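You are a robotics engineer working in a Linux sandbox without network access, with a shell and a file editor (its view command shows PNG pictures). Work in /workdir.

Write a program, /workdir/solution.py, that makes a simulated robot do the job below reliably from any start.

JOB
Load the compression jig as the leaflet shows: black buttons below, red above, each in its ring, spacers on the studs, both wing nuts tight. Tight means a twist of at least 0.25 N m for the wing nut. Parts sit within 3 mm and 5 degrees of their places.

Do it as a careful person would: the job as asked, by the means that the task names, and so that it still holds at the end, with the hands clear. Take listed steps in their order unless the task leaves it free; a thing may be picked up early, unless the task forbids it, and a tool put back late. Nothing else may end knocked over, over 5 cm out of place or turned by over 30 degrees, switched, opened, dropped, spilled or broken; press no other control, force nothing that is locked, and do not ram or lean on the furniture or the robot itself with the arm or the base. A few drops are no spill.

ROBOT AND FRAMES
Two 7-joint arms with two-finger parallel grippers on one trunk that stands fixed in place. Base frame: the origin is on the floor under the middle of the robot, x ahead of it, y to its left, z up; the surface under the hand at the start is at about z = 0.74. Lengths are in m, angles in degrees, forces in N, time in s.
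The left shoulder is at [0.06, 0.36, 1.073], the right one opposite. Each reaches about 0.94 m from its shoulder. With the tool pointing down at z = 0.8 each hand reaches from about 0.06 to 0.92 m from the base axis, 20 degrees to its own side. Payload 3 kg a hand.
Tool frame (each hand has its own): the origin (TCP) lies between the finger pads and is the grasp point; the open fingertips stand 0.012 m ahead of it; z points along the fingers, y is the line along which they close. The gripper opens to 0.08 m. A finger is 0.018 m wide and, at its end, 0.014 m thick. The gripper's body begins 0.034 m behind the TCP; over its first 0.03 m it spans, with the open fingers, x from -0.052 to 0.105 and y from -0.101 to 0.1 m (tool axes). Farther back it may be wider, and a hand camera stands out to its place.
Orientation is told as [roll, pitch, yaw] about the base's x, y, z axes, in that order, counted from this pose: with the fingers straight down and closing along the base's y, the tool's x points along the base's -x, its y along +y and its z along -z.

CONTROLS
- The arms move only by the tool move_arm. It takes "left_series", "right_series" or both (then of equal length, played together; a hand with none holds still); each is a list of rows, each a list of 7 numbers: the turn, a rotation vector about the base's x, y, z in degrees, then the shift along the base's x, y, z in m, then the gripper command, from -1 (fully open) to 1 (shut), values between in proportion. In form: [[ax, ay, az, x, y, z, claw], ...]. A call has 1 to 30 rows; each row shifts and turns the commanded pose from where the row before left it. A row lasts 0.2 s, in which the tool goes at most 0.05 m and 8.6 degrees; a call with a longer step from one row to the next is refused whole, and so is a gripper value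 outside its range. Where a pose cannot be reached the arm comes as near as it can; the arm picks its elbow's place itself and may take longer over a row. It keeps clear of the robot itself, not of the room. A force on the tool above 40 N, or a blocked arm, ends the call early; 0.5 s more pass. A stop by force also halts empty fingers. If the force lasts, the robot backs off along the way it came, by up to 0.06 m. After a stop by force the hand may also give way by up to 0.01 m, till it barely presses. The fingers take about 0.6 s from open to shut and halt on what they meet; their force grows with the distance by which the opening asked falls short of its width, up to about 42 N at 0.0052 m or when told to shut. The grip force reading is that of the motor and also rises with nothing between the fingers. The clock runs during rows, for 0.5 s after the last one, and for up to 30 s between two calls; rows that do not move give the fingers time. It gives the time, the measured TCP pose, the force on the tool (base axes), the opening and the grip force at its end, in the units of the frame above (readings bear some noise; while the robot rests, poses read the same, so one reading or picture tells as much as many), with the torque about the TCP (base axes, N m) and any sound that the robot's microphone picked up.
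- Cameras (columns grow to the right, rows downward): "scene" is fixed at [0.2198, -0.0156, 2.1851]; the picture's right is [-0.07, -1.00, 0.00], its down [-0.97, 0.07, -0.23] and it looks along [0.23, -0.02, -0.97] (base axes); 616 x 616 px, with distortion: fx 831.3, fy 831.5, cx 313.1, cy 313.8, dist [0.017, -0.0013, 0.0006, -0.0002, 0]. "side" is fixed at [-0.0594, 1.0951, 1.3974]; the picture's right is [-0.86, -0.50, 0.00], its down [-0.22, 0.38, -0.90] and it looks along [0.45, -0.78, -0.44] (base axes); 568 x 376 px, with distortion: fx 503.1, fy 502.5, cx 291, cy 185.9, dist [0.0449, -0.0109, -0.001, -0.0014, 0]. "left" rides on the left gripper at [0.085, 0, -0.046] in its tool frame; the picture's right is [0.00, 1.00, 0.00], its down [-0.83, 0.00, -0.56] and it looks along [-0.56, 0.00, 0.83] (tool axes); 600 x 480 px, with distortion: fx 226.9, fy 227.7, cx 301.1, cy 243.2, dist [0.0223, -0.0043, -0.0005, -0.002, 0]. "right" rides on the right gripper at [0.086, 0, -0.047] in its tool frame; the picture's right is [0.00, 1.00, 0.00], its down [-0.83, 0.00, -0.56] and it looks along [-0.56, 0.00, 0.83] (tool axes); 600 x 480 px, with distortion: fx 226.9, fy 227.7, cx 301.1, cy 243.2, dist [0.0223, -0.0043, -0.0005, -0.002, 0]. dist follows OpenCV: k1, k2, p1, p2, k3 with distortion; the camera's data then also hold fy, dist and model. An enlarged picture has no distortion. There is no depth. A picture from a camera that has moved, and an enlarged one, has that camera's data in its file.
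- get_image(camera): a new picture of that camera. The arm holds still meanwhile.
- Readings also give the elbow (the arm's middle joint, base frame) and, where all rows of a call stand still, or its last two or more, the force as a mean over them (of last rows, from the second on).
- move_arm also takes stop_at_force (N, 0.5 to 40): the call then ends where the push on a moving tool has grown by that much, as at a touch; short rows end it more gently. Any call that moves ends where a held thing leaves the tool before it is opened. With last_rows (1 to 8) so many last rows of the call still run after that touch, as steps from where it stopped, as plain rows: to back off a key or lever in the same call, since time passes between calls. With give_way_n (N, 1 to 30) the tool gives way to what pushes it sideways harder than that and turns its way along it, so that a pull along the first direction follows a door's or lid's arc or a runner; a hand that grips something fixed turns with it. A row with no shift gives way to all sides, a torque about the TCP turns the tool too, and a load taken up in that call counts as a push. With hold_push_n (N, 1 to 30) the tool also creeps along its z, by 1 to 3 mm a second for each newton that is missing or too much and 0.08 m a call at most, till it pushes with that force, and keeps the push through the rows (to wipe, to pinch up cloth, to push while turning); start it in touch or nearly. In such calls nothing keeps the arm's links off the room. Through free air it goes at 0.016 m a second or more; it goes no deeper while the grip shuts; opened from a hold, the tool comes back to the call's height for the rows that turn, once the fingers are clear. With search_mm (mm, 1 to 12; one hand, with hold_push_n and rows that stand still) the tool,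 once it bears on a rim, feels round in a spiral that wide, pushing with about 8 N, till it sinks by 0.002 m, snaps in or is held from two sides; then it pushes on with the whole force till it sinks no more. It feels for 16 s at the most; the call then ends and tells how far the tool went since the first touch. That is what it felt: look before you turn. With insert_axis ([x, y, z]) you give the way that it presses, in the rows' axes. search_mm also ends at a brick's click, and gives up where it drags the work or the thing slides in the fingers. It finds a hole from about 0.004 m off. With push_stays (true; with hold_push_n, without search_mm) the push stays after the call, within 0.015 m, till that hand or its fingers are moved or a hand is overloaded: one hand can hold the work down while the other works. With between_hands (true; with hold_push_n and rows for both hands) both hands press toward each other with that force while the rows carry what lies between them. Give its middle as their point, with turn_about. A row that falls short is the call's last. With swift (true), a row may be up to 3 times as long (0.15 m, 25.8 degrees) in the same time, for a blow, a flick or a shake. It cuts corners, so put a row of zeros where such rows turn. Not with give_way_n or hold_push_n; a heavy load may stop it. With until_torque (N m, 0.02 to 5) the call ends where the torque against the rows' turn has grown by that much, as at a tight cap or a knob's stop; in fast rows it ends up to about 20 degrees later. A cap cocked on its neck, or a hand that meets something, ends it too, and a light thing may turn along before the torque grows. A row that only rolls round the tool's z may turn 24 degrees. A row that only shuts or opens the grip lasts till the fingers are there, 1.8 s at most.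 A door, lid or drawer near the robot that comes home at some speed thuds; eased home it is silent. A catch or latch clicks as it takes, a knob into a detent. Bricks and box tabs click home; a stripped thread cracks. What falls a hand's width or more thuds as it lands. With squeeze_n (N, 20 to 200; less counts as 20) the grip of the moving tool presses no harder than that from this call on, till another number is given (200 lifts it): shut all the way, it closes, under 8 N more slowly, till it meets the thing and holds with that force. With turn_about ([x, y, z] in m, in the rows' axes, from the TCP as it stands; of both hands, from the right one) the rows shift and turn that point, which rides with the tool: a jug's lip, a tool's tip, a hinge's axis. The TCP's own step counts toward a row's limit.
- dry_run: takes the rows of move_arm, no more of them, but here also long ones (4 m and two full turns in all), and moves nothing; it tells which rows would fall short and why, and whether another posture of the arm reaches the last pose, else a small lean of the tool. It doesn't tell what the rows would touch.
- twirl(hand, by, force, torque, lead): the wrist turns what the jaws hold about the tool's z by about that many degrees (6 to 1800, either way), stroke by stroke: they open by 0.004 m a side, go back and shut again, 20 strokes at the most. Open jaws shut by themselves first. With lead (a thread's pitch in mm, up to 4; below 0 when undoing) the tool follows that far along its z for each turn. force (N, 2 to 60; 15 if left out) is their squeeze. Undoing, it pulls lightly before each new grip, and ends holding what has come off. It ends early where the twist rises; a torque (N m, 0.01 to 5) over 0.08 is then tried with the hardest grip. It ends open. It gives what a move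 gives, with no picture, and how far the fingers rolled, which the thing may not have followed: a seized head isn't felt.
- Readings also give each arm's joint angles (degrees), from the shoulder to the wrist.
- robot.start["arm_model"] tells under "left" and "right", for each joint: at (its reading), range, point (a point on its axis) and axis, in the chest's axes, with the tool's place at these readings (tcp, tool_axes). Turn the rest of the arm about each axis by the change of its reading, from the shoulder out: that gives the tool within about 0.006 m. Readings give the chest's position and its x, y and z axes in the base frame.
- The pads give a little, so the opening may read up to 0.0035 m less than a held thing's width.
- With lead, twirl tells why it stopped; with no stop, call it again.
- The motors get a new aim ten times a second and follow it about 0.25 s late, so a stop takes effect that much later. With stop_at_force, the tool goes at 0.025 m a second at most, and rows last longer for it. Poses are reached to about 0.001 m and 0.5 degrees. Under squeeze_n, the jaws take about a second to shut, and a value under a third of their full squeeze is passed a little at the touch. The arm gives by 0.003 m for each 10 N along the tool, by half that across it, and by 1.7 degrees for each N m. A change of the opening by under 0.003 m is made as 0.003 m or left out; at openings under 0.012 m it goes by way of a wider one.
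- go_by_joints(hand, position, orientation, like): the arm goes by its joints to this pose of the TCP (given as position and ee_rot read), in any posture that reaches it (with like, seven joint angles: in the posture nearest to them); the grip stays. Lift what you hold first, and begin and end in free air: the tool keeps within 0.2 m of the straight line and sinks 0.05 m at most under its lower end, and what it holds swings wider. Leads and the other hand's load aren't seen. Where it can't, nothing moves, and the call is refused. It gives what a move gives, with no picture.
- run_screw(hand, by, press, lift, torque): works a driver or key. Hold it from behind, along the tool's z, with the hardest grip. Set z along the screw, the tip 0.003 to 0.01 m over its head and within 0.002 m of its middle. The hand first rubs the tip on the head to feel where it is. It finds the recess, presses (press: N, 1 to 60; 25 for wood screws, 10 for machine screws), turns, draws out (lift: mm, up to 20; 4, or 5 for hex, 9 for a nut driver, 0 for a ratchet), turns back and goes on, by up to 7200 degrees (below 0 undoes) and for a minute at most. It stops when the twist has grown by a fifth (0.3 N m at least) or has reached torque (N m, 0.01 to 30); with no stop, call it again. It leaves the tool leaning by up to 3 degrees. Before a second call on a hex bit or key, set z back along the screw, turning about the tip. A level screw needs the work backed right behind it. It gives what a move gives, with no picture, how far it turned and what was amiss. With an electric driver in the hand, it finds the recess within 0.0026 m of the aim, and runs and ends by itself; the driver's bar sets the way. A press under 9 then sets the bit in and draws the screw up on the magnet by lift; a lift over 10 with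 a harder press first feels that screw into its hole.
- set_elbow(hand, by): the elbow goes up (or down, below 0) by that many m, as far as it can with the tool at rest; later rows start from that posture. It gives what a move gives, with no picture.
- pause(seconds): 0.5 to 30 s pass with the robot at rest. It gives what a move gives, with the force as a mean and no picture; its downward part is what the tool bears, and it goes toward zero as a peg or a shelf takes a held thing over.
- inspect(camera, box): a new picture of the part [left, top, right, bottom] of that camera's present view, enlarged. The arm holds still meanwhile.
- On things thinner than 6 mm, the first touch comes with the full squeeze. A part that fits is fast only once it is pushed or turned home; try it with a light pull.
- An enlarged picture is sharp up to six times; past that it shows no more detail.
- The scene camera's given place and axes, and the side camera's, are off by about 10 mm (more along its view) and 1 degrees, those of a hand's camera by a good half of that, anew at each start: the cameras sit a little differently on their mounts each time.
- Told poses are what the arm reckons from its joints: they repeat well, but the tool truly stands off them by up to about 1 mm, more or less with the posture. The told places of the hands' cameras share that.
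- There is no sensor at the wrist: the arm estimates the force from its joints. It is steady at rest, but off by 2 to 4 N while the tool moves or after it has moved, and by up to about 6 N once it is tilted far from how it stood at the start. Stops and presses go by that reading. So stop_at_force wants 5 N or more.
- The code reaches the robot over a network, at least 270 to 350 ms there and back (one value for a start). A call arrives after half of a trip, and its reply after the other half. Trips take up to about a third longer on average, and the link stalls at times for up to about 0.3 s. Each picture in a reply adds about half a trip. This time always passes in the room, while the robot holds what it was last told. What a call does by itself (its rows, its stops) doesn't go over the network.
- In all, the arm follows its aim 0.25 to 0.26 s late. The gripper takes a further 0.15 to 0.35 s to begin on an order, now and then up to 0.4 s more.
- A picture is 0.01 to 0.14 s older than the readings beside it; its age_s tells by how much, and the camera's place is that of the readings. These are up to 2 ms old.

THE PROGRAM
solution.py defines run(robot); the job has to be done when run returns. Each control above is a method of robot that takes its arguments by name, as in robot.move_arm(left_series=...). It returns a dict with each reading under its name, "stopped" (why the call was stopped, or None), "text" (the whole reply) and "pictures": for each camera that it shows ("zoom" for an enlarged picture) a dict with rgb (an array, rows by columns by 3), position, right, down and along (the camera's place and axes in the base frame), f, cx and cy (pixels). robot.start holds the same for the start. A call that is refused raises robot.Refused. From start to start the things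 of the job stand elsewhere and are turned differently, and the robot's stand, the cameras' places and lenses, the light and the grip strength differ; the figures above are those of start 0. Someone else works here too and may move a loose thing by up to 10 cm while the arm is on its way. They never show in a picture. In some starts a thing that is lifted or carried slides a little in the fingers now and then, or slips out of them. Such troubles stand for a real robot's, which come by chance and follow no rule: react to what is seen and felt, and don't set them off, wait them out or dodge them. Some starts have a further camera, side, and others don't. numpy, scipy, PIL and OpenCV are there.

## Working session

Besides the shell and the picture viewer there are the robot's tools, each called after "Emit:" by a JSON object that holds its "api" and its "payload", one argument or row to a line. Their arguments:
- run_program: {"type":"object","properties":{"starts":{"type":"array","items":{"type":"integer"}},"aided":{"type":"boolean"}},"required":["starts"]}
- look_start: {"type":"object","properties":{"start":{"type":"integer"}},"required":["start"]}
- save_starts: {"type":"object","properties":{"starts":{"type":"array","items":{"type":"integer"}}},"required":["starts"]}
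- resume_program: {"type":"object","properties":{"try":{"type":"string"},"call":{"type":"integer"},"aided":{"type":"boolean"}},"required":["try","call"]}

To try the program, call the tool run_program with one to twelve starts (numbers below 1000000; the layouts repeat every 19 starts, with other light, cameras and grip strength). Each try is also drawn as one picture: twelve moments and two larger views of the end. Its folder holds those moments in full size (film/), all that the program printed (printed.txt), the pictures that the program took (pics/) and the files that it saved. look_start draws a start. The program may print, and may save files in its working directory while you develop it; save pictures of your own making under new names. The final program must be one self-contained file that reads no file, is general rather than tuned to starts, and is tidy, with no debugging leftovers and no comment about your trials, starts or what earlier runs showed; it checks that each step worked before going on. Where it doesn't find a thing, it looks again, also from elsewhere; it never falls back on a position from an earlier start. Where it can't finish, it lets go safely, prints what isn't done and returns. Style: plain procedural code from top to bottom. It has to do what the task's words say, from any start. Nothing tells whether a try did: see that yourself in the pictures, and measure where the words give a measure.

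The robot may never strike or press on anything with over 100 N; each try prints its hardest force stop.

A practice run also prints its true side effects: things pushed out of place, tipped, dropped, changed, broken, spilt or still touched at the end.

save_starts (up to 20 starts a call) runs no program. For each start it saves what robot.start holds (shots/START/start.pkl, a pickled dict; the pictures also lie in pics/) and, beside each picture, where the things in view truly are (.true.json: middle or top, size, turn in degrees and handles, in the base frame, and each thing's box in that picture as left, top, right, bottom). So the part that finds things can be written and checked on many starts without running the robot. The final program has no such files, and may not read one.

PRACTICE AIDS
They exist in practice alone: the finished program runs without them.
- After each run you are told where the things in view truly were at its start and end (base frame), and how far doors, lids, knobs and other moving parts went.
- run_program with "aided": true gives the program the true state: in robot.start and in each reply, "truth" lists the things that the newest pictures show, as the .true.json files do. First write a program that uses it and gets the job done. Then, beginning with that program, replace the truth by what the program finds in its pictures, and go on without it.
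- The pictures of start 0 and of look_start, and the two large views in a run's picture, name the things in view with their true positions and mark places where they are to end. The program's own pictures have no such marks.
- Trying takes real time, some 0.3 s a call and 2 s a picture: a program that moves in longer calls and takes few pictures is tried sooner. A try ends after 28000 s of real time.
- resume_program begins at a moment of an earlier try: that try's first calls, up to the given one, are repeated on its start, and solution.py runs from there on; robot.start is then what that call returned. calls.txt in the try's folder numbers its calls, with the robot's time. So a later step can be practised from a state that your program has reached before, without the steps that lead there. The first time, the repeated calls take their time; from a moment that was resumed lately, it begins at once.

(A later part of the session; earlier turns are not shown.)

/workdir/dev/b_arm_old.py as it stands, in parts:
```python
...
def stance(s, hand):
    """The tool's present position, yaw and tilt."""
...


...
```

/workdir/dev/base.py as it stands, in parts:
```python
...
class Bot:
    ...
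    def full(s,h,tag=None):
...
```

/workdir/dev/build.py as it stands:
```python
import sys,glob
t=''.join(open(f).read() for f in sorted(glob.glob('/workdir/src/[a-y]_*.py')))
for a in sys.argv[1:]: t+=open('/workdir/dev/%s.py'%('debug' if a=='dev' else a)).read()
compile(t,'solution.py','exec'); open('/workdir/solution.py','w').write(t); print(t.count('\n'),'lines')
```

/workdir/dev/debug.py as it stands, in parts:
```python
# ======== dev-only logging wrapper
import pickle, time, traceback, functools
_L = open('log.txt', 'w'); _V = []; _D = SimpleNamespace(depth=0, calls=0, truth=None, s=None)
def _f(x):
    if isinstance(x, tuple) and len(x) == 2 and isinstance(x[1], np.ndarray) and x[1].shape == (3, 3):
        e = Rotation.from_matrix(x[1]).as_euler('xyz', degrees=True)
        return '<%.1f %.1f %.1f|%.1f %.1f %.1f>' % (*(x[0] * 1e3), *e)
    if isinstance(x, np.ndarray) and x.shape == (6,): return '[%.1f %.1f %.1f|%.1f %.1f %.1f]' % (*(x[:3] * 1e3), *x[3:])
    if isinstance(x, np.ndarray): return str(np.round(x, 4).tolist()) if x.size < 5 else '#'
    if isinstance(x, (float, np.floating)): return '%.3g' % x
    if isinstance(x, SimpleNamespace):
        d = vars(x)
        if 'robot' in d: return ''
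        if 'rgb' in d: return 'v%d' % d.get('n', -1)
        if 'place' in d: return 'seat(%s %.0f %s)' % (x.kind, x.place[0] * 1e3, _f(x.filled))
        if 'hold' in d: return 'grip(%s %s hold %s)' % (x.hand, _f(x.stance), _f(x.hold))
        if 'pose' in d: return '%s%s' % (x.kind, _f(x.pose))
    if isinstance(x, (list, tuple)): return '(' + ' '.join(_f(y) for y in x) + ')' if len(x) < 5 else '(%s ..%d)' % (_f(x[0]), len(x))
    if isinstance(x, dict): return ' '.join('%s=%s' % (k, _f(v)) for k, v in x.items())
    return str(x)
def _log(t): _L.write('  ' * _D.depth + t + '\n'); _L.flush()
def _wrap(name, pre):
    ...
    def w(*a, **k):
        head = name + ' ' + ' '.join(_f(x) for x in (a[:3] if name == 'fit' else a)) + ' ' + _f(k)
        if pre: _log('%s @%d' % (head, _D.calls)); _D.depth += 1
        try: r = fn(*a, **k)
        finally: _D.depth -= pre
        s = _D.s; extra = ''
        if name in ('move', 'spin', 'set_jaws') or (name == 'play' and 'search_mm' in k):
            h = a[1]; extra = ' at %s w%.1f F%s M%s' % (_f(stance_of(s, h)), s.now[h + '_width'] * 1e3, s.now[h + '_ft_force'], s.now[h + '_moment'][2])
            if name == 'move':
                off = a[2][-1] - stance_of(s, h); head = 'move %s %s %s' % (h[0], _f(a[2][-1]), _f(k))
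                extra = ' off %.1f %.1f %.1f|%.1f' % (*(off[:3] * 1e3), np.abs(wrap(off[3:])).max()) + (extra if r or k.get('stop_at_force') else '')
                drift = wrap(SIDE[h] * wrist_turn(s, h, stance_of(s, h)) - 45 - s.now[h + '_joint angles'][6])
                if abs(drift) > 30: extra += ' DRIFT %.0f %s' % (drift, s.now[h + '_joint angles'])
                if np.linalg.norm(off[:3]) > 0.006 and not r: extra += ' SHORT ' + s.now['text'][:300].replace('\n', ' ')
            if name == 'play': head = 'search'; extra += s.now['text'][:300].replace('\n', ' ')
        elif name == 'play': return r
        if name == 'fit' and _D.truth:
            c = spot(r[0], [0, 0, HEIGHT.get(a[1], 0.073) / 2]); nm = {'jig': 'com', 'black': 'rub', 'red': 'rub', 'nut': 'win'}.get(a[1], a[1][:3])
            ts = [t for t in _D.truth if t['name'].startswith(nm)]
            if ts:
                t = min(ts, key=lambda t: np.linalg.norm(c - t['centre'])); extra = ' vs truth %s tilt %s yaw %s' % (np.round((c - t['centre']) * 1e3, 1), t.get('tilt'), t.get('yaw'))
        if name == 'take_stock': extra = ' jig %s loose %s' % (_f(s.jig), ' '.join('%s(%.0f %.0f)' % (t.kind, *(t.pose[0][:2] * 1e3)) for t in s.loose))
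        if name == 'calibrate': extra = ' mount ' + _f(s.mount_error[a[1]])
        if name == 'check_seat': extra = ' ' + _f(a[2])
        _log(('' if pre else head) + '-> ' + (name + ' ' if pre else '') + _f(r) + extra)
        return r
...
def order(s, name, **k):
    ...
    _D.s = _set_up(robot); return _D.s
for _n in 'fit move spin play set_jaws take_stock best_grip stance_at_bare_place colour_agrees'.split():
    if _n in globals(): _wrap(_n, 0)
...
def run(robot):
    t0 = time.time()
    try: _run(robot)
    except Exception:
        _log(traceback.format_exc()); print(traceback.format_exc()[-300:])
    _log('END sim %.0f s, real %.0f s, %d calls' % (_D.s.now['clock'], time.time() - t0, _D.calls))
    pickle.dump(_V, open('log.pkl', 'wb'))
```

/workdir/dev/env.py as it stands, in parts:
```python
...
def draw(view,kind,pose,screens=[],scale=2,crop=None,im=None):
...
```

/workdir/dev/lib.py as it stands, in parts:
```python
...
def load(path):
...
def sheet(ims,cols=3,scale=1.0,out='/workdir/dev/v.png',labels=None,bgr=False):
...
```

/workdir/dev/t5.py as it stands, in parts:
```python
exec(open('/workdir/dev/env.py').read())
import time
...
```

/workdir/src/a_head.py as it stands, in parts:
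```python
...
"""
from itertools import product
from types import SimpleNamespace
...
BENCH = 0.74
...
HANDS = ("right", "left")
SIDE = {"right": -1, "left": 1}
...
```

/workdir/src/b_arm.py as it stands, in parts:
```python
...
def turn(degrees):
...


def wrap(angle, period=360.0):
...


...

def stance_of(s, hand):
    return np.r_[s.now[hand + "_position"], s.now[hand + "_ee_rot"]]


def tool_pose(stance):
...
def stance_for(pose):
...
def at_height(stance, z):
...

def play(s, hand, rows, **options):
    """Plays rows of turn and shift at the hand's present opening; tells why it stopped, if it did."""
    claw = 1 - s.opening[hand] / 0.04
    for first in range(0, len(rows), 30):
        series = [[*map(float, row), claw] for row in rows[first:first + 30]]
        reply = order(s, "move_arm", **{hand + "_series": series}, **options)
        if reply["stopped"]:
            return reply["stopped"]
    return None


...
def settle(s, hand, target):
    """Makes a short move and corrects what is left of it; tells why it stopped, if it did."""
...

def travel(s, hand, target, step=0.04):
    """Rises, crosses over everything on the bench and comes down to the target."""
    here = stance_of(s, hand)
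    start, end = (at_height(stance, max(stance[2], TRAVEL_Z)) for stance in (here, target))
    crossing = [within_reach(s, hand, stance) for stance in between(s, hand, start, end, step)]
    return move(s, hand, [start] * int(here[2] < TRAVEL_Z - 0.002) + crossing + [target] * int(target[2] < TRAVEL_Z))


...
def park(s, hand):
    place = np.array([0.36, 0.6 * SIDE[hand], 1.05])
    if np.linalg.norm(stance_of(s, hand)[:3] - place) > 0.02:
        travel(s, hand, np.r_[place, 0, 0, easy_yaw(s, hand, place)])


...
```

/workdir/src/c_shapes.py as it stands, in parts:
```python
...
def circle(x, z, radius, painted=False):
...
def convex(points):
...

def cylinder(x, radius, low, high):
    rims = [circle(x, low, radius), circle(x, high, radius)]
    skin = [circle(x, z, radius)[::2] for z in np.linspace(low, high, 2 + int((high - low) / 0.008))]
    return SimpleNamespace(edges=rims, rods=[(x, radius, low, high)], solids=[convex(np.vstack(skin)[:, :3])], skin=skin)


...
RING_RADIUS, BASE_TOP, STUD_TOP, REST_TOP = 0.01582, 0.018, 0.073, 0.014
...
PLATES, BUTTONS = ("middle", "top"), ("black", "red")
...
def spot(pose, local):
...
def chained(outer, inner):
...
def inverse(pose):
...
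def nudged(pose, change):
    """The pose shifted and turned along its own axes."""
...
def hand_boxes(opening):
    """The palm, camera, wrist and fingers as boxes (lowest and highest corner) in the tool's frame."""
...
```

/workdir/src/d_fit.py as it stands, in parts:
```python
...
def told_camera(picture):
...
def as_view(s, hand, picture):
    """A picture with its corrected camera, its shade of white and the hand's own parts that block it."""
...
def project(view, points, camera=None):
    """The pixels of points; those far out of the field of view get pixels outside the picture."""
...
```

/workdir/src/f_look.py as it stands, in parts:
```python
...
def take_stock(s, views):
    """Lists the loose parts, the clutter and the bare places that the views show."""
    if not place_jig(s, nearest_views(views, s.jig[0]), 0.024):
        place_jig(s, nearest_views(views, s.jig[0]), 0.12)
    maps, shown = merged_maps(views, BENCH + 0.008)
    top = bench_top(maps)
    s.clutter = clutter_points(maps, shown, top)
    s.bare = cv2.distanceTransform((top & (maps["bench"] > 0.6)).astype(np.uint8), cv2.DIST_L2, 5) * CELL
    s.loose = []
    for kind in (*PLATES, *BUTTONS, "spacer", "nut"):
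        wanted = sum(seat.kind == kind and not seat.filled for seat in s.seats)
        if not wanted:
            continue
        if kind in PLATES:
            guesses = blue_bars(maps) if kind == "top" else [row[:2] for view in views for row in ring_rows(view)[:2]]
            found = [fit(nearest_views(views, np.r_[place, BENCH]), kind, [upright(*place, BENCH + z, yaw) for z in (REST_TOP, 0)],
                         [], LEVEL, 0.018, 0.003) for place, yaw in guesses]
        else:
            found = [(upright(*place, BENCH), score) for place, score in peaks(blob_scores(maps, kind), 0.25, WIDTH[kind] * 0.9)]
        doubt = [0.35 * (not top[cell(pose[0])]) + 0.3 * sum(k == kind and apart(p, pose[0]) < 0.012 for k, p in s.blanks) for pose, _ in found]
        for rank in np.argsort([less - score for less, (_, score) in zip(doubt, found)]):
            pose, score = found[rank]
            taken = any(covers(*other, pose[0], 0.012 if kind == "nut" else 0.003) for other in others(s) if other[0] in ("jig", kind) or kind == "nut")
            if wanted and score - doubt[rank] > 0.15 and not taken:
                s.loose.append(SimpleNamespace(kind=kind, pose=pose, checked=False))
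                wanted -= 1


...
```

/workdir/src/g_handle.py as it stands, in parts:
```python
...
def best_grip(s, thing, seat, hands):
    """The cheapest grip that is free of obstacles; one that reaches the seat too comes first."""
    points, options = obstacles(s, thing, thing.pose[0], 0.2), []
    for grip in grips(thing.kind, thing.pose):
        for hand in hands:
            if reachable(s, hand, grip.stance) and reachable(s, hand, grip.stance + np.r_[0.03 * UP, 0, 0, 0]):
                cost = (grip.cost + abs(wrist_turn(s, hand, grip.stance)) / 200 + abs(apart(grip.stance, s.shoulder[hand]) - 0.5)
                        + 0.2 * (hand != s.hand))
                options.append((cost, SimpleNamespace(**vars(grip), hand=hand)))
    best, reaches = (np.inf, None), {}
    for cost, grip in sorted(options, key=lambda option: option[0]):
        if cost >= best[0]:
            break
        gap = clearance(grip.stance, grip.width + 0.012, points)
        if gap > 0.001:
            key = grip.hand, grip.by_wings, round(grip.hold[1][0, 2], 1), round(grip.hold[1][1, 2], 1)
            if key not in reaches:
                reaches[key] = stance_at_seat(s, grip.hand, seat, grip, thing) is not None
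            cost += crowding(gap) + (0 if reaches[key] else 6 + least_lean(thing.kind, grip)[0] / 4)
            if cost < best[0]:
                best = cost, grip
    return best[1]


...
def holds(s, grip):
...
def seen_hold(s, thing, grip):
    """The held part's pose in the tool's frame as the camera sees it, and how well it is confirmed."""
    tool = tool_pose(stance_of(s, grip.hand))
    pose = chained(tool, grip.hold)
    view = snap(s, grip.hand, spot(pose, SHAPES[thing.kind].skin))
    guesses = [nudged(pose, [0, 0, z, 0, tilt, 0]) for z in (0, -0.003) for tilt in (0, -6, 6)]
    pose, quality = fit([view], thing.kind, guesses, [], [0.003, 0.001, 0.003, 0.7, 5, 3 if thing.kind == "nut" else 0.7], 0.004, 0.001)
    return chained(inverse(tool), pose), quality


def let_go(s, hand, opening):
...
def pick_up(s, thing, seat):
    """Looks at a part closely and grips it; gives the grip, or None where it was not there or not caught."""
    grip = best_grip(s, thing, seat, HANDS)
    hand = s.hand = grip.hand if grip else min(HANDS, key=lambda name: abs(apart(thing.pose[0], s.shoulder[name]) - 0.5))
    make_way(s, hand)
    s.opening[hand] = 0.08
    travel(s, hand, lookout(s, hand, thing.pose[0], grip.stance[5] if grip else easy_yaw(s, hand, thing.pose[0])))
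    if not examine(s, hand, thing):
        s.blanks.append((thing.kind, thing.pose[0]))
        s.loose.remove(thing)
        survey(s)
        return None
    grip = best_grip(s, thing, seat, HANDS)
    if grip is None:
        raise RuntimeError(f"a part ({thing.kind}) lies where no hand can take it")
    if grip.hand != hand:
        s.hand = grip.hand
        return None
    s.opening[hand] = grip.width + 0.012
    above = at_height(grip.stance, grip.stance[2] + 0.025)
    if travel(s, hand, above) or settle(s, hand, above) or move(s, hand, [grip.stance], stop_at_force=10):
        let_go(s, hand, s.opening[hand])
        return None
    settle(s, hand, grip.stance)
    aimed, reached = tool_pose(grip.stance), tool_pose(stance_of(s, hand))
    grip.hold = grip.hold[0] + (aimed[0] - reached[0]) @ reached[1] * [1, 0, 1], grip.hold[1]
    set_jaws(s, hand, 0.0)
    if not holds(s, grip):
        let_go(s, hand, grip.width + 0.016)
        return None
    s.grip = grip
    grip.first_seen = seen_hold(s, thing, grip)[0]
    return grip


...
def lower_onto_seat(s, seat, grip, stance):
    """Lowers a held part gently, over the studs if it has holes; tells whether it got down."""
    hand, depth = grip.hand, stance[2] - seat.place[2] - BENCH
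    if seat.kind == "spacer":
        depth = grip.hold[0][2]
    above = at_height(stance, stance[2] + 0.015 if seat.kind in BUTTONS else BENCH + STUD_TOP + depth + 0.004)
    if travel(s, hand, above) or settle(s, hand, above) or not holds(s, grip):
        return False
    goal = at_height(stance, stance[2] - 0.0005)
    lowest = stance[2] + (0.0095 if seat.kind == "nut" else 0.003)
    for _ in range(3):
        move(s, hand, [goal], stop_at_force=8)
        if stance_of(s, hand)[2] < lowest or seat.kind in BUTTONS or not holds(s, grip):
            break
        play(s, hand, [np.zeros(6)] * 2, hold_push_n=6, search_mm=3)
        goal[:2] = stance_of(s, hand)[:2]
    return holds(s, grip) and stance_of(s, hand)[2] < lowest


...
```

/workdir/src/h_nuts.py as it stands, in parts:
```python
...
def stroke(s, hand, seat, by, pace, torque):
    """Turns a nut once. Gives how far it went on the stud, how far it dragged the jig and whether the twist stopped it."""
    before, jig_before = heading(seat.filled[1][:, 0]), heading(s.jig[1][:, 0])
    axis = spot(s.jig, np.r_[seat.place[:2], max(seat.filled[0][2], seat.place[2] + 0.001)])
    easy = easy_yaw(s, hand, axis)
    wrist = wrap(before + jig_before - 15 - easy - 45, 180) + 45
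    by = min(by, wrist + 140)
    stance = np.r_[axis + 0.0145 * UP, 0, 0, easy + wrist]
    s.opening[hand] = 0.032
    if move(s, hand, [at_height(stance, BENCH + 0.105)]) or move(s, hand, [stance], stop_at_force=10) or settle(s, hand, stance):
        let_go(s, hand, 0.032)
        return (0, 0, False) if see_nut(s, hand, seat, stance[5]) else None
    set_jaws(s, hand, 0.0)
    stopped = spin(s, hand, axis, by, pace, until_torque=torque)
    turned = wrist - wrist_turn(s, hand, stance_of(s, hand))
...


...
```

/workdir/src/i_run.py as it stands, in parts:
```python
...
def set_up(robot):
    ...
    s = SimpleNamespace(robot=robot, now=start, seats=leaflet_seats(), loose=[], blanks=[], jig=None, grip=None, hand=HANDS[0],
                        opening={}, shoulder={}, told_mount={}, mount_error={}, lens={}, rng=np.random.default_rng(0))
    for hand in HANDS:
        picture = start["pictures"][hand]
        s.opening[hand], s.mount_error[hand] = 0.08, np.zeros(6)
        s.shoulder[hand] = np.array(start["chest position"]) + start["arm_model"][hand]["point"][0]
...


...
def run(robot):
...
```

```bash
cd /workdir && cat >> dev/env.py <<'E'
def replay(run):
    """state + function giving view n of a debug log"""
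    st=int(run.split('start')[-1])%19
    s=set_up(SimpleNamespace(start=pickle.load(open(f'/workdir/shots/{st}/start.pkl','rb'))))
    L=load(f'/workdir/runs/{run}/log.pkl')
    for l in L[:2]:
        s.now=l['read']; s.told_mount[l['hand']]=chained(inverse(tool_pose(stance_of(s,l['hand']))),told_camera(l)); s.lens[l['hand']]=as_view(s,l['hand'],l)
    last={l['hand']:l['mount'] for l in L}
    def view(n,final=True):
        l=L[n]; s.now=l['read']; s.mount_error[l['hand']]=last[l['hand']] if final else l['mount']; s.jig=l['jig']
        for x,f in zip(s.seats,l['filled']): x.filled=f
        s.loose=[SimpleNamespace(kind=k,pose=p) for k,p in l['loose']]
        return as_view(s,l['hand'],l)
    return s,L,view
def P(t):
    a=[float(x) for x in t.replace('|',' ').strip('<>').split()]
    return np.array(a[:3])/1e3,Rotation.from_euler('xyz',a[3:],degrees=True).as_matrix()
def draw_hand(v,s,im,scale):
    tool=tool_pose(stance_of(s,v.hand))
    for lo,hi in hand_boxes(s.now[v.hand+'_width'])[5:]:
        C=np.array(list(product(*zip(lo,hi)))); uv=project(v,spot(tool,C))*scale
        for i in range(8):
            for j in range(i):
                if (C[i]!=C[j]).sum()==1: cv2.line(im,tuple(uv[i].astype(int).tolist()),tuple(uv[j].astype(int).tolist()),(255,0,255),1)
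    return im
E
cat > dev/t6.py <<'E'
exec(open('/workdir/dev/env.py').read())
s,L,view=replay('014_start3')
ims=[]
for n,p in ((17,'<688.8 61.3 737.7|-0.0 -1.7 75.0>'),(17,'<688.0 56.9 740.0|-0.0 -0.0 75.0>'),(18,'<438.7 -21.4 840.6|0.2 2.3 85.3>')):
    v=view(n); im=draw(v,'spacer',P(p),scale=3); draw_hand(v,s,im,3)
    c=(project(v,spot(P(p),[0,0,0.008]))*3).astype(int); ims.append(im[max(c[1]-280,0):c[1]+230,c[0]-240:c[0]+240])
sheet(ims,3,1)
E
python3 dev/t6.py; grep -n "fit (v[0-9]*) spacer" runs/014_start*/log.txt | cut -c1-250 | sed 's/(<[^>]*>[^)]*)//'
```

```text
runs/014_start1/log.txt:69:      fit (v16) spacer  -> (<686.3 292.3 740.0|-0.0 0.0 0.0> 0.69) vs truth [ 1.3 -0.7 -0.3] tilt 0 yaw -141.0
runs/014_start1/log.txt:82:    fit (v17) spacer  -> (<688.3 289.7 737.3|-0.1 -1.8 -45.4> 0.782) vs truth [ 3.2 -3.1 -3. ] tilt 0 yaw -142.0
runs/014_start1/log.txt:87:      fit (v18) spacer  -> (<575.8 38.0 842.0|-0.0 1.2 -75.6> 0.813) vs truth [ 0.8 -2.1 -0.3] tilt 1 yaw -172.0
runs/014_start3/log.txt:80:      fit (v16) spacer  -> (<688.0 56.9 740.0|-0.0 -0.0 0.0> 0.726) vs truth [-0.  -0.1 -0.3] tilt 0 yaw 95.0
runs/014_start3/log.txt:93:    fit (v17) spacer  -> (<688.8 61.3 737.7|-0.0 -1.7 75.0> 0.832) vs truth [ 0.7  4.2 -2.6] tilt 0 yaw 94.0
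runs/014_start3/log.txt:98:      fit (v18) spacer  -> (<438.7 -21.4 840.6|0.2 2.3 85.3> 0.82) vs truth [-0.3  0.8 -0.7] tilt 0 yaw 104.0
runs/014_start3/log.txt:127:      fit (v20) spacer  -> (<361.8 -58.1 740.0|-0.0 0.0 49.9> 0.786) vs truth [ 0.8 -0.1 -0.3] tilt 0 yaw 65.0
runs/014_start3/log.txt:140:    fit (v21) spacer  -> (<361.2 -57.1 740.3|0.0 2.9 34.9> 0.728) vs truth [0.4 1.  0. ] tilt 0 yaw 65.0
runs/014_start3/log.txt:145:      fit (v22) spacer  -> (<444.3 -19.0 838.5|-0.1 -2.4 10.3> 0.848) vs truth [ 5.1  1.  -2.8] tilt 0 yaw 41.0
```

View /workdir/dev/v.png

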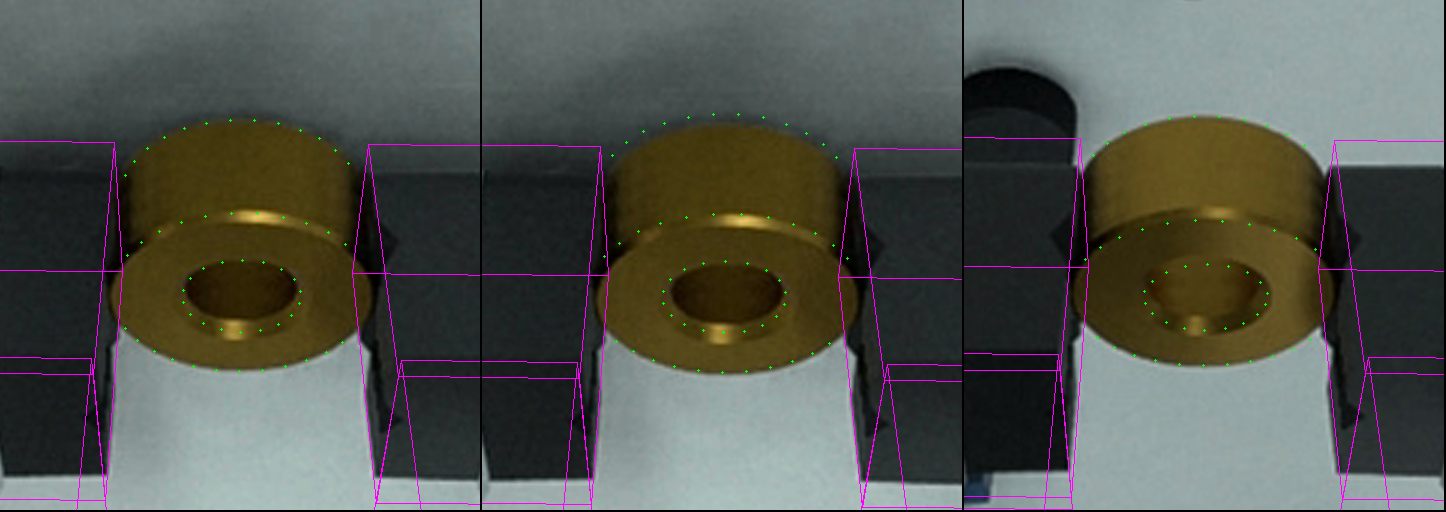

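```bash
cd /workdir && cat > dev/x1.py <<'E'

def run(robot):
    s=set_up(robot); h='right'; L=open('log.txt','w')
    T=np.array([0.55,-0.3,0.86,0,0,20.])
    travel(s,h,T)
    def rep(tag): L.write('%s %s\n'%(tag,np.round((stance_of(s,h)-T)*[1e3,1e3,1e3,1,1,1],1).tolist()))
    rep('arrive')
    Z=np.zeros(6)
    for i in range(4): play(s,h,[Z]); rep('zero')
    order(s,'pause',seconds=3); rep('pause')
    for d,n in ((0.0003,3),(0.002,3),(0.02,3)):
        for i in range(n):
            play(s,h,[np.r_[0,0,0,d,0,0],np.r_[0,0,0,-d,0,0]]); rep('x%g'%d)
    for i in range(6):
        play(s,h,[np.r_[0,0,0,0.0002,0,0]]); rep('creep')
    for i in range(8):
        play(s,h,[np.r_[0,0,0,0,0,-0.005]]); rep('down')
    play(s,h,[np.r_[0,0,0,0,0,0.04]]); rep('up')
    play(s,h,[np.r_[0,0,0,0,0,-0.04]],stop_at_force=8); rep('guard')
    L.write(s.now['text'])
    L.close()
E
python3 dev/build.py x1
```

```text
1296 lines
```

Emit:
{"api": "run_program", "payload": {
  "starts": [3],
  "aided": true
}}

```text
start 3: the program ran to its end; ended at 38 s after 31 calls; force stops 0; side effects: none; picture: runs/015_start3/film.png
truly, at the start (base frame, m): compression jig middle [0.505, -0.008, 0.776], turned 10.0 degrees; spacer ring middle [0.688, 0.057, 0.745], turned 95.0 degrees; spacer ring middle [0.652, 0.431, 0.745], turned -94.0 degrees; rubber button middle [0.485, 0.087, 0.746], turned -164.0 degrees; rubber button middle [0.538, -0.341, 0.746], turned 172.0 degrees; rubber button middle [0.376, -0.159, 0.746], turned -152.0 degrees; middle plate middle [0.548, 0.183, 0.758], turned -89.0 degrees; spacer ring middle [0.396, 0.386, 0.745], turned -49.0 degrees; spacer ring middle [0.492, 0.349, 0.745], turned -35.0 degrees; rubber button middle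 [0.607, -0.163, 0.746], turned -5.0 degrees; rubber button middle [0.602, -0.385, 0.746], turned -102.0 degrees; rubber button middle [0.519, -0.487, 0.746], turned 159.0 degrees; top plate middle [0.628, 0.185, 0.758], turned -89.0 degrees; wing nut middle [0.671, -0.176, 0.75], turned 0.0 degrees; wing nut middle [0.496, -0.171, 0.75], turned -128.0 degrees; plate rest middle [0.588, 0.184, 0.747], turned -89.0 degrees
truly, at the end (base frame, m): compression jig middle [0.505, -0.008, 0.776], turned 10.0 degrees; spacer ring middle [0.688, 0.057, 0.745], turned 95.0 degrees; spacer ring middle [0.652, 0.431, 0.745], turned -94.0 degrees; rubber button middle [0.485, 0.087, 0.746], turned -164.0 degrees; rubber button middle [0.538, -0.341, 0.746], turned 172.0 degrees; rubber button middle [0.376, -0.159, 0.746], turned -152.0 degrees; middle plate middle [0.548, 0.183, 0.758], turned -89.0 degrees; spacer ring middle [0.396, 0.386, 0.745], turned -49.0 degrees; spacer ring middle [0.492, 0.349, 0.745], turned -35.0 degrees; rubber button middle [0.607, -0.163, 0.746], turned -5.0 degrees; rubber button middle [0.602, -0.385, 0.746], turned -102.0 degrees; rubber button middle [0.519, -0.487, 0.746], turned 159.0 degrees; top plate middle [0.628, 0.185, 0.758], turned -89.0 degrees; wing nut middle [0.671, -0.176, 0.75], turned 0.0 degrees; wing nut middle [0.496, -0.171, 0.75], turned -128.0 degrees; plate rest middle [0.588, 0.184, 0.747], turned -89.0 degrees
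```

```bash
cd /workdir && cat runs/015_start3/log.txt | cut -c1-200 | head -34; grep -m2 "stop_at_force=8-> stopped" runs/014_start3/log.txt | cut -c60-500; grep -m1 "search->" runs/014_start3/log.txt | cut -c200-700
```

```text
arrive [0.2, 0.4, -0.2, 0.1, 0.2, 0.0]
zero [0.3, 0.5, 0.1, 0.0, 0.2, -0.1]
zero [0.2, 0.5, 0.0, 0.0, 0.2, -0.1]
zero [0.2, 0.5, 0.0, 0.0, 0.2, -0.1]
zero [0.2, 0.5, 0.0, 0.0, 0.2, -0.1]
pause [0.2, 0.5, 0.0, 0.0, 0.2, -0.1]
x0.0003 [0.2, 0.5, 0.0, 0.1, 0.2, -0.1]
x0.0003 [0.2, 0.5, 0.0, 0.0, 0.2, -0.1]
x0.0003 [0.2, 0.5, 0.0, 0.1, 0.2, -0.1]
x0.002 [0.1, 0.4, -0.1, 0.0, 0.2, -0.1]
x0.002 [0.7, 0.4, -0.3, 0.0, 0.2, -0.1]
x0.002 [0.4, 0.6, -0.2, 0.0, 0.2, -0.1]
x0.02 [0.0, -0.3, -0.5, 0.0, 0.2, -0.1]
x0.02 [0.5, 0.0, 0.1, 0.0, 0.2, -0.1]
x0.02 [0.5, -0.3, 0.0, 0.0, 0.2, -0.1]
creep [0.5, -0.2, 0.1, 0.1, 0.2, -0.1]
creep [0.5, -0.2, 0.1, 0.0, 0.2, -0.1]
creep [0.5, -0.2, 0.1, 0.0, 0.2, -0.1]
creep [0.5, -0.2, 0.1, 0.0, 0.2, -0.1]
creep [0.5, -0.2, 0.1, 0.0, 0.2, -0.1]
creep [1.3, 0.1, 0.0, 0.0, 0.3, -0.1]
down [1.7, 0.1, -4.9, 0.0, 0.2, -0.1]
down [1.2, 0.2, -10.2, 0.1, 0.3, -0.1]
down [1.6, 0.2, -14.4, 0.0, 0.2, -0.1]
down [1.6, 0.2, -19.9, 0.1, 0.3, -0.1]
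down [1.4, 0.3, -24.9, 0.1, 0.3, -0.1]
down [1.6, 0.1, -29.9, 0.0, 0.2, -0.1]
down [1.3, 0.1, -35.2, 0.1, 0.3, -0.1]
down [1.4, 0.5, -39.9, 0.0, 0.2, -0.1]
up [1.4, -0.1, 0.2, -0.1, -0.1, 0.0]
guard [1.2, 0.2, -39.9, -0.1, -0.1, 0.0]
clock: 37.9
left_position: [0.5514, 0.2992, 1.0563]
left_ee_rot: [0.0, -0.1, 0.0]
=8-> stopped in row 1 (right hand): the force on the tool changed by as much as was asked; the commanded pose now lies on the row's line, as far along as the tool got off -0.1 -0.4 -44.0|0.3 at [441.6 -17.7 826.0|-0.3 -4.4 40.6] w20.8 F[0.4, 0.1, -0.8] M0.3
=8-> stopped in row 1 (right hand): the force on the tool changed by as much as was asked; the commanded pose now lies on the row's line, as far along as the tool got off 0.0 0.1 -33.1|0.4 at [439.1 -20.5 815.1|-0.3 -4.6 40.6] w20.8 F[0.2, 0.6, -1.5] M0.2
 M0.22clock: 107.0 left_position: [0.3597, 0.6007, 1.0498] left_ee_rot: [0.1, -0.1, -6.5] left_ft_force: [0.1, 0.6, 1.0] left_mean force: [0.27, 0.62, 0.98] left_moment: [-0.12, 0.02, 0.05] left_width: 0.08 left_finger_force: 0.0 left_joint angles: [4.3, -36.1, -40.4, 148.6, -25.4, 62.7, -24.5] left_elbow
```

```bash
cd /workdir && cat > dev/t6.py <<'E'
exec(open('/workdir/dev/env.py').read())
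s,L,view=replay('014_start3')
for n,l in enumerate(L):
    if l['hand']!='right': continue
    s.now=l['read']; m=chained(inverse(tool_pose(stance_of(s,'right'))),told_camera(l)); print(n,(m[0]*1e3).round(2),Rotation.from_matrix(m[1]).as_euler('zyx',degrees=True).round(2),l['position'],l.get('age_s'))
E
python3 dev/t6.py
```

```text
0 [ 85.1    0.15 -48.3 ] [ 89.95 -34.21  -0.01] [ 0.5373 -0.2514  1.1379] 0.051
2 [ 85.6    0.18 -48.25] [ 90.05 -34.12   0.06] [ 0.3984 -0.2596  1.1474] 0.037
3 [ 85.34   0.58 -47.98] [ 90.   -34.16   0.06] [ 0.6089 -0.3398  1.1472] 0.024
4 [ 85.32   0.38 -48.29] [ 90.03 -34.17   0.06] [ 0.5887 -0.0593  1.1476] 0.035
12 [ 84.96   0.82 -48.05] [ 90.03 -34.23  -0.02] [0.4232 0.0637 0.9233] 0.048
13 [ 85.3    0.26 -47.75] [ 90.13 -34.22   0.09] [ 0.4654 -0.0859  0.9225] 0.051
14 [ 85.8   -0.17 -48.1 ] [ 90.1  -34.23   0.  ] [ 0.5445 -0.0538  0.9239] 0.032
15 [ 86.14   0.1  -48.1 ] [ 90.12 -34.22   0.05] [ 0.6111 -0.0014  0.9228] 0.048
16 [ 85.34  -0.03 -47.8 ] [ 89.93 -34.2    0.  ] [ 0.6638 -0.0273  0.9024] 0.042
17 [ 85.44  -0.2  -47.95] [ 89.95 -34.16   0.03] [ 0.6658 -0.0256  0.8021] 0.054
18 [ 85.45  -0.54 -47.85] [ 89.97 -34.2    0.02] [ 0.4322 -0.1072  0.9021] 0.053
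19 [ 85.45  -0.54 -47.85] [ 89.97 -34.21   0.03] [ 0.4322 -0.1072  0.9021] 0.044
20 [ 85.52  -0.2  -47.95] [ 90.05 -34.16   0.03] [ 0.3436 -0.1465  0.903 ] 0.042
21 [ 85.22   0.32 -48.11] [ 90.06 -34.21   0.09] [ 0.2918 -0.106   0.8028] 0.043
22 [ 85.51   0.31 -48.3 ] [ 90.   -34.22   0.08] [ 0.356  -0.0349  0.9032] 0.031
23 [ 85.61   0.33 -48.3 ] [ 89.98 -34.23   0.07] [ 0.3559 -0.0349  0.9032] 0.055
```

```bash
cd /workdir
python3 - <<'E'
import re
def sub(p,a,b,n=1):
    p='/workdir/'+p; t=open(p).read(); assert a in t,(p,a); open(p,'w').write(t.replace(a,b) if n==0 else t.replace(a,b,n))
def between(p,a,b,new):
    p='/workdir/'+p; t=open(p).read(); i=t.index(a); j=t.index(b,i) if b else len(t); open(p,'w').write(t[:i]+new+t[j:])
open('/workdir/dev/ed.py','w').write('''def sub(p,a,b,n=1):
    p='/workdir/'+p; t=open(p).read(); assert a in t,(p,a); open(p,'w').write(t.replace(a,b) if n==0 else t.replace(a,b,n))
def between(p,a,b,new):
    p='/workdir/'+p; t=open(p).read(); i=t.index(a); j=t.index(b,i) if b else len(t); open(p,'w').write(t[:i]+new+t[j:])
''')
sub('src/b_arm.py','def stance_of(s, hand):','def reading(s, hand):')
between('src/b_arm.py','def play(','def travel(','''def stepped(pose, row):
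    return pose[0] + row[3:], turn(row[:3]) @ pose[1]


def play(s, hand, rows, **options):
    """Plays rows of turn and shift at the hand's present opening; tells why it stopped, if it did.
    The readings are noisier than the arm, so the stance follows the rows and only large differences count in full."""
    claw = 1 - s.opening[hand] / 0.04
    for first in range(0, len(rows), 30):
        series = rows[first:first + 30]
        reply = order(s, "move_arm", **{hand + "_series": [[*map(float, row), claw] for row in series]}, **options)
        aim = stance_for(reduce(stepped, series, tool_pose(s.stance[hand])))
        off = reading(s, hand) - aim
        off[3:] = wrap(off[3:])
        limit = np.array([0.001] * 3 + [0.7] * 3)
        s.stance[hand] = aim + off * np.where(np.abs(off) > limit, 1, 0.2)
        if reply["stopped"] or (np.abs(off) > 5 * limit).any():
            return reply["stopped"] or "the arm fell short"
    return None


def move(s, hand, stances, step=0.045, **options):
    """Goes through the stances in straight legs; tells why it stopped, if it did."""
    last, rows = s.stance[hand], []
    pose = tool_pose(last)
    for target in stances:
        for last in between(s, hand, last, target, step):
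            twist = Rotation.from_matrix(tool_pose(last)[1] @ pose[1].T).as_rotvec(degrees=True)
            rows.append(np.r_[twist.round(1), (last[:3] - pose[0]).round(4)])
            pose = stepped(pose, rows[-1])
    return play(s, hand, rows + [np.zeros(6)], **options)


''')
sub('src/a_head.py','from itertools','from functools import reduce\nfrom itertools')
sub('src/b_arm.py','[0.36, 0.6 * SIDE','[0.45, 0.6 * SIDE')
import glob
for f in glob.glob('/workdir/src/*.py'):
    t=open(f).read(); t=re.sub(r'stance_of\(s, ([\w.]+)\)',r's.stance[\1]',t); open(f,'w').write(t)
sub('src/i_run.py','opening={}, shoulder={}','stance={}, opening={}, shoulder={}')
sub('src/i_run.py','s.opening[hand], s.mount_error[hand] = 0.08, np.zeros(6)','s.stance[hand], s.opening[hand], s.mount_error[hand] = reading(s, hand), 0.08, np.zeros(6)')
sub('src/g_handle.py','''    above = at_height(grip.stance, grip.stance[2] + 0.025)
    if travel(s, hand, above) or settle(s, hand, above) or move(s, hand, [grip.stance], stop_at_force=10):
        let_go(s, hand, s.opening[hand])
        return None
    settle(s, hand, grip.stance)
    aimed, reached = tool_pose(grip.stance), tool_pose(s.stance[hand])
    grip.hold = grip.hold[0] + (aimed[0] - reached[0]) @ reached[1] * [1, 0, 1], grip.hold[1]
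''','''    if travel(s, hand, at_height(grip.stance, grip.stance[2] + 0.025)) or move(s, hand, [grip.stance], stop_at_force=10):
        let_go(s, hand, s.opening[hand])
        return None
''')
sub('src/g_handle.py','if travel(s, hand, above) or settle(s, hand, above) or not','if travel(s, hand, above) or not')
sub('src/h_nuts.py',' or settle(s, hand, stance):',':')
sub('src/g_handle.py','s.loose.remove(thing)','s.loose = [other for other in s.loose if other is not thing]',0)
sub('src/g_handle.py','''[0.003, 0.001, 0.003, 0.7, 5, 3 if thing.kind == "nut" else 0.7], 0.004, 0.001)''','''slack, span, 0.001)''')
sub('src/g_handle.py','''    guesses = [nudged(pose, [0, 0, z, 0, tilt, 0]) for z in (0, -0.003) for tilt in (0, -6, 6)]
''','''    guesses = [nudged(pose, [0, 0, z, 0, tilt, 0]) for z in np.arange(-0.006, 0.003, 0.001) for tilt in (0, -6, 6)]
    span = 0.004 * (thing.kind in PLATES)
    slack = [0.0001 + span, 0.001, 0.003, 0.7, 3, 3 if thing.kind == "nut" else 0.7]
''')
sub('src/g_handle.py','''                        + 0.2 * (hand != s.hand))''','''                        + 0.2 * (hand != s.hand) + s.rng.uniform(0, 0.5) * max(thing.tries - 2, 0))''')
sub('src/g_handle.py','''    grip = best_grip(s, thing, seat, HANDS)
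    hand = s.hand''','''    thing.tries += 1
    grip = best_grip(s, thing, seat, HANDS)
    hand = s.hand''')
sub('src/f_look.py','checked=False','tries=0',0)
sub('src/g_handle.py','''    return holds(s, grip) and s.stance[hand][2] < lowest
''','''    threaded = seat.kind == "spacer" and s.stance[hand][2] - depth < BENCH + STUD_TOP - 0.015
    return holds(s, grip) and (s.stance[hand][2] < lowest or threaded)
''')
sub('src/c_shapes.py','''    rims = [circle(x, low, radius), circle(x, high, radius)]
''','''    rims = [circle(x, low + bevel, radius - bevel), circle(x, high - bevel, radius - bevel)]
''')
sub('src/c_shapes.py','def cylinder(x, radius, low, high):','def cylinder(x, radius, low, high, bevel=0.0002):')
sub('src/c_shapes.py','''    return SimpleNamespace(edges=rims, rods=[(x, radius, low, high)], solids=[convex(np.vstack(skin)[:, :3])], skin=skin)''','''    return SimpleNamespace(edges=rims, rods=[(x, radius, low, high)], solids=[convex(np.vstack([rim[::2, :3] for rim in rims]))], skin=skin)''')
sub('dev/debug.py','_D = Simple','stance_of = reading; _D = Simple')
sub('dev/env.py','KIND=','stance_of=reading\nKIND=')
sub('dev/env.py',"l=L[n]; s.now=l['read'];","l=L[n]; s.now=l['read']; s.stance={h:reading(s,h) for h in HANDS};")
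sub('dev/env.py','pose=p) for','pose=p,tries=0) for')
sub('dev/debug.py',"    return str(x)\n","    return re.sub(r'stopped in row (\\d+) \\(\\w+ hand\\): ([^;]{0,45}).*', r'STOP\\1 \\2', str(x))\n")
sub('dev/debug.py',"import pickle,","import re, pickle,")
sub('dev/debug.py',"head = 'search'; extra += s.now['text'][:300].replace('\\n', ' ')","head = 'search'")
sub('dev/debug.py',"head = name + ' ' + ' '.join(_f(x) for x in (a[:3] if name == 'fit' else a))","head = name + ' ' + ' '.join(_f(x) for x in (a[:2] if name in ('fit', 'colour_agrees') else a))")
sub('dev/debug.py',"    _log('END sim","    _L.write('STACK ' + ' '.join(_f(x) for x in _D.s.seats) + '\\n'); _log('END sim")
sub('dev/debug.py',"if name == 'check_seat': extra","if name == 'seen_hold': head = name\n        if name == 'check_seat': extra")
sub('dev/debug.py',"colour_agrees'.split","colour_agrees seen_hold'.split")
E
python3 dev/build.py dev
```

```text
1352 lines
```

Emit:
{"api": "run_program", "payload": {
  "starts": [3,1],
  "aided": true
}}

```text
start 3: the program ran to its end; ended at 1874 s after 1005 calls; force stops 1, the hardest at 40 N; side effects: none; picture: runs/016_start3/film.png
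truly, at the start (base frame, m): compression jig middle [0.505, -0.008, 0.776], turned 10.0 degrees; spacer ring middle [0.688, 0.057, 0.745], turned 95.0 degrees; spacer ring middle [0.652, 0.431, 0.745], turned -94.0 degrees; rubber button middle [0.485, 0.087, 0.746], turned -164.0 degrees; rubber button middle [0.538, -0.341, 0.746], turned 172.0 degrees; rubber button middle [0.376, -0.159, 0.746], turned -152.0 degrees; middle plate middle [0.548, 0.183, 0.758], turned -89.0 degrees; spacer ring middle [0.396, 0.386, 0.745], turned -49.0 degrees; spacer ring middle [0.492, 0.349, 0.745], turned -35.0 degrees; rubber button middle [0.607, -0.163, 0.746], turned -5.0 degrees; rubber button middle [0.602, -0.385, 0.746], turned -102.0 degrees; rubber button middle [0.519, -0.487, 0.746], turned 159.0 degrees; top plate middle [0.628, 0.185, 0.758], turned -89.0 degrees; wing nut middle [0.671, -0.176, 0.75], turned 0.0 degrees; wing nut middle [0.496, -0.171, 0.75], turned -128.0 degrees; plate rest middle [0.588, 0.184, 0.747], turned -89.0 degrees
truly, at the end (base frame, m): compression jig middle [0.5, -0.007, 0.776], turned -10.0 degrees; spacer ring middle [0.433, 0.004, 0.763], turned 82.0 degrees; spacer ring middle [0.566, -0.018, 0.783], turned 107.0 degrees; rubber button middle [0.501, -0.007, 0.764], turned 81.0 degrees; rubber button middle [0.535, -0.012, 0.764], turned 177.0 degrees; rubber button middle [0.467, -0.001, 0.764], turned 124.0 degrees; middle plate middle [0.501, -0.007, 0.774], turned 171.0 degrees; spacer ring middle [0.434, 0.004, 0.783], turned 166.0 degrees; spacer ring middle [0.566, -0.018, 0.763], turned -102.0 degrees; rubber button middle [0.5, -0.007, 0.784], turned -106.0 degrees; rubber button middle [0.466, -0.001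, 0.784], turned 159.0 degrees; rubber button middle [0.537, -0.013, 0.785], turned 119.0 degrees; top plate middle [0.499, -0.008, 0.794], turned 170.0 degrees; wing nut middle [0.566, -0.018, 0.809], turned -46.0 degrees; wing nut middle [0.434, 0.005, 0.809], turned -6.0 degrees
The jig is loaded and both wing nuts are tight.

start 1: the program ran to its end; ended at 1671 s after 834 calls; force stops 0; side effects: none; picture: runs/016_start1/film.png
truly, at the start (base frame, m): compression jig middle [0.642, 0.038, 0.776], turned -1.0 degrees; spacer ring middle [0.768, 0.348, 0.745], turned 55.0 degrees; spacer ring middle [0.685, 0.293, 0.745], turned -141.0 degrees; rubber button middle [0.735, -0.187, 0.746], turned 22.0 degrees; rubber button middle [0.712, -0.131, 0.746], turned 56.0 degrees; rubber button middle [0.724, -0.464, 0.746], turned -52.0 degrees; middle plate middle [0.768, 0.211, 0.758], turned -106.0 degrees; spacer ring middle [0.878, 0.436, 0.745], turned 120.0 degrees; spacer ring middle [0.612, 0.355, 0.745], turned -124.0 degrees; rubber button middle [0.64, -0.278, 0.746], turned -111.0 degrees; rubber button middle [0.768, -0.097, 0.746], turned -54.0 degrees; rubber button middle [0.859, 0.055, 0.746], turned -73.0 degrees; top plate middle [0.844, 0.189, 0.758], turned -106.0 degrees; wing nut middle [0.84, -0.333, 0.75], turned 64.0 degrees; wing nut middle [0.834, -0.106, 0.75], turned -15.0 degrees; plate rest middle [0.806, 0.2, 0.747], turned -106.0 degrees
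truly, at the end (base frame, m): compression jig middle [0.648, 0.027, 0.776], turned -22.0 degrees; spacer ring middle [0.709, 0.002, 0.783], turned 13.0 degrees; spacer ring middle [0.71, 0.002, 0.763], turned -164.0 degrees; rubber button middle [0.679, 0.014, 0.764], turned -118.0 degrees; rubber button middle [0.652, 0.034, 0.764], turned 24.0 degrees; rubber button middle [0.621, 0.043, 0.764], turned -102.0 degrees; middle plate middle [0.648, 0.027, 0.774], turned -23.0 degrees; spacer ring middle [0.586, 0.052, 0.783], turned 13.0 degrees; spacer ring middle [0.586, 0.052, 0.763], turned -146.0 degrees; rubber button middle [0.622, 0.036, 0.784], turned 29.0 degrees; rubber button middle [0.649, 0.027, 0.784], turned -121.0 degrees; rubber button middle [0.676, 0.017, 0.784], turned -169.0 degrees; top plate middle [0.647, 0.028, 0.795], turned -22.0 degrees; wing nut middle [0.586, 0.053, 0.809], turned 109.0 degrees; wing nut middle [0.71, 0.002, 0.809], turned 17.0 degrees
The jig is loaded and both wing nuts are tight.
```

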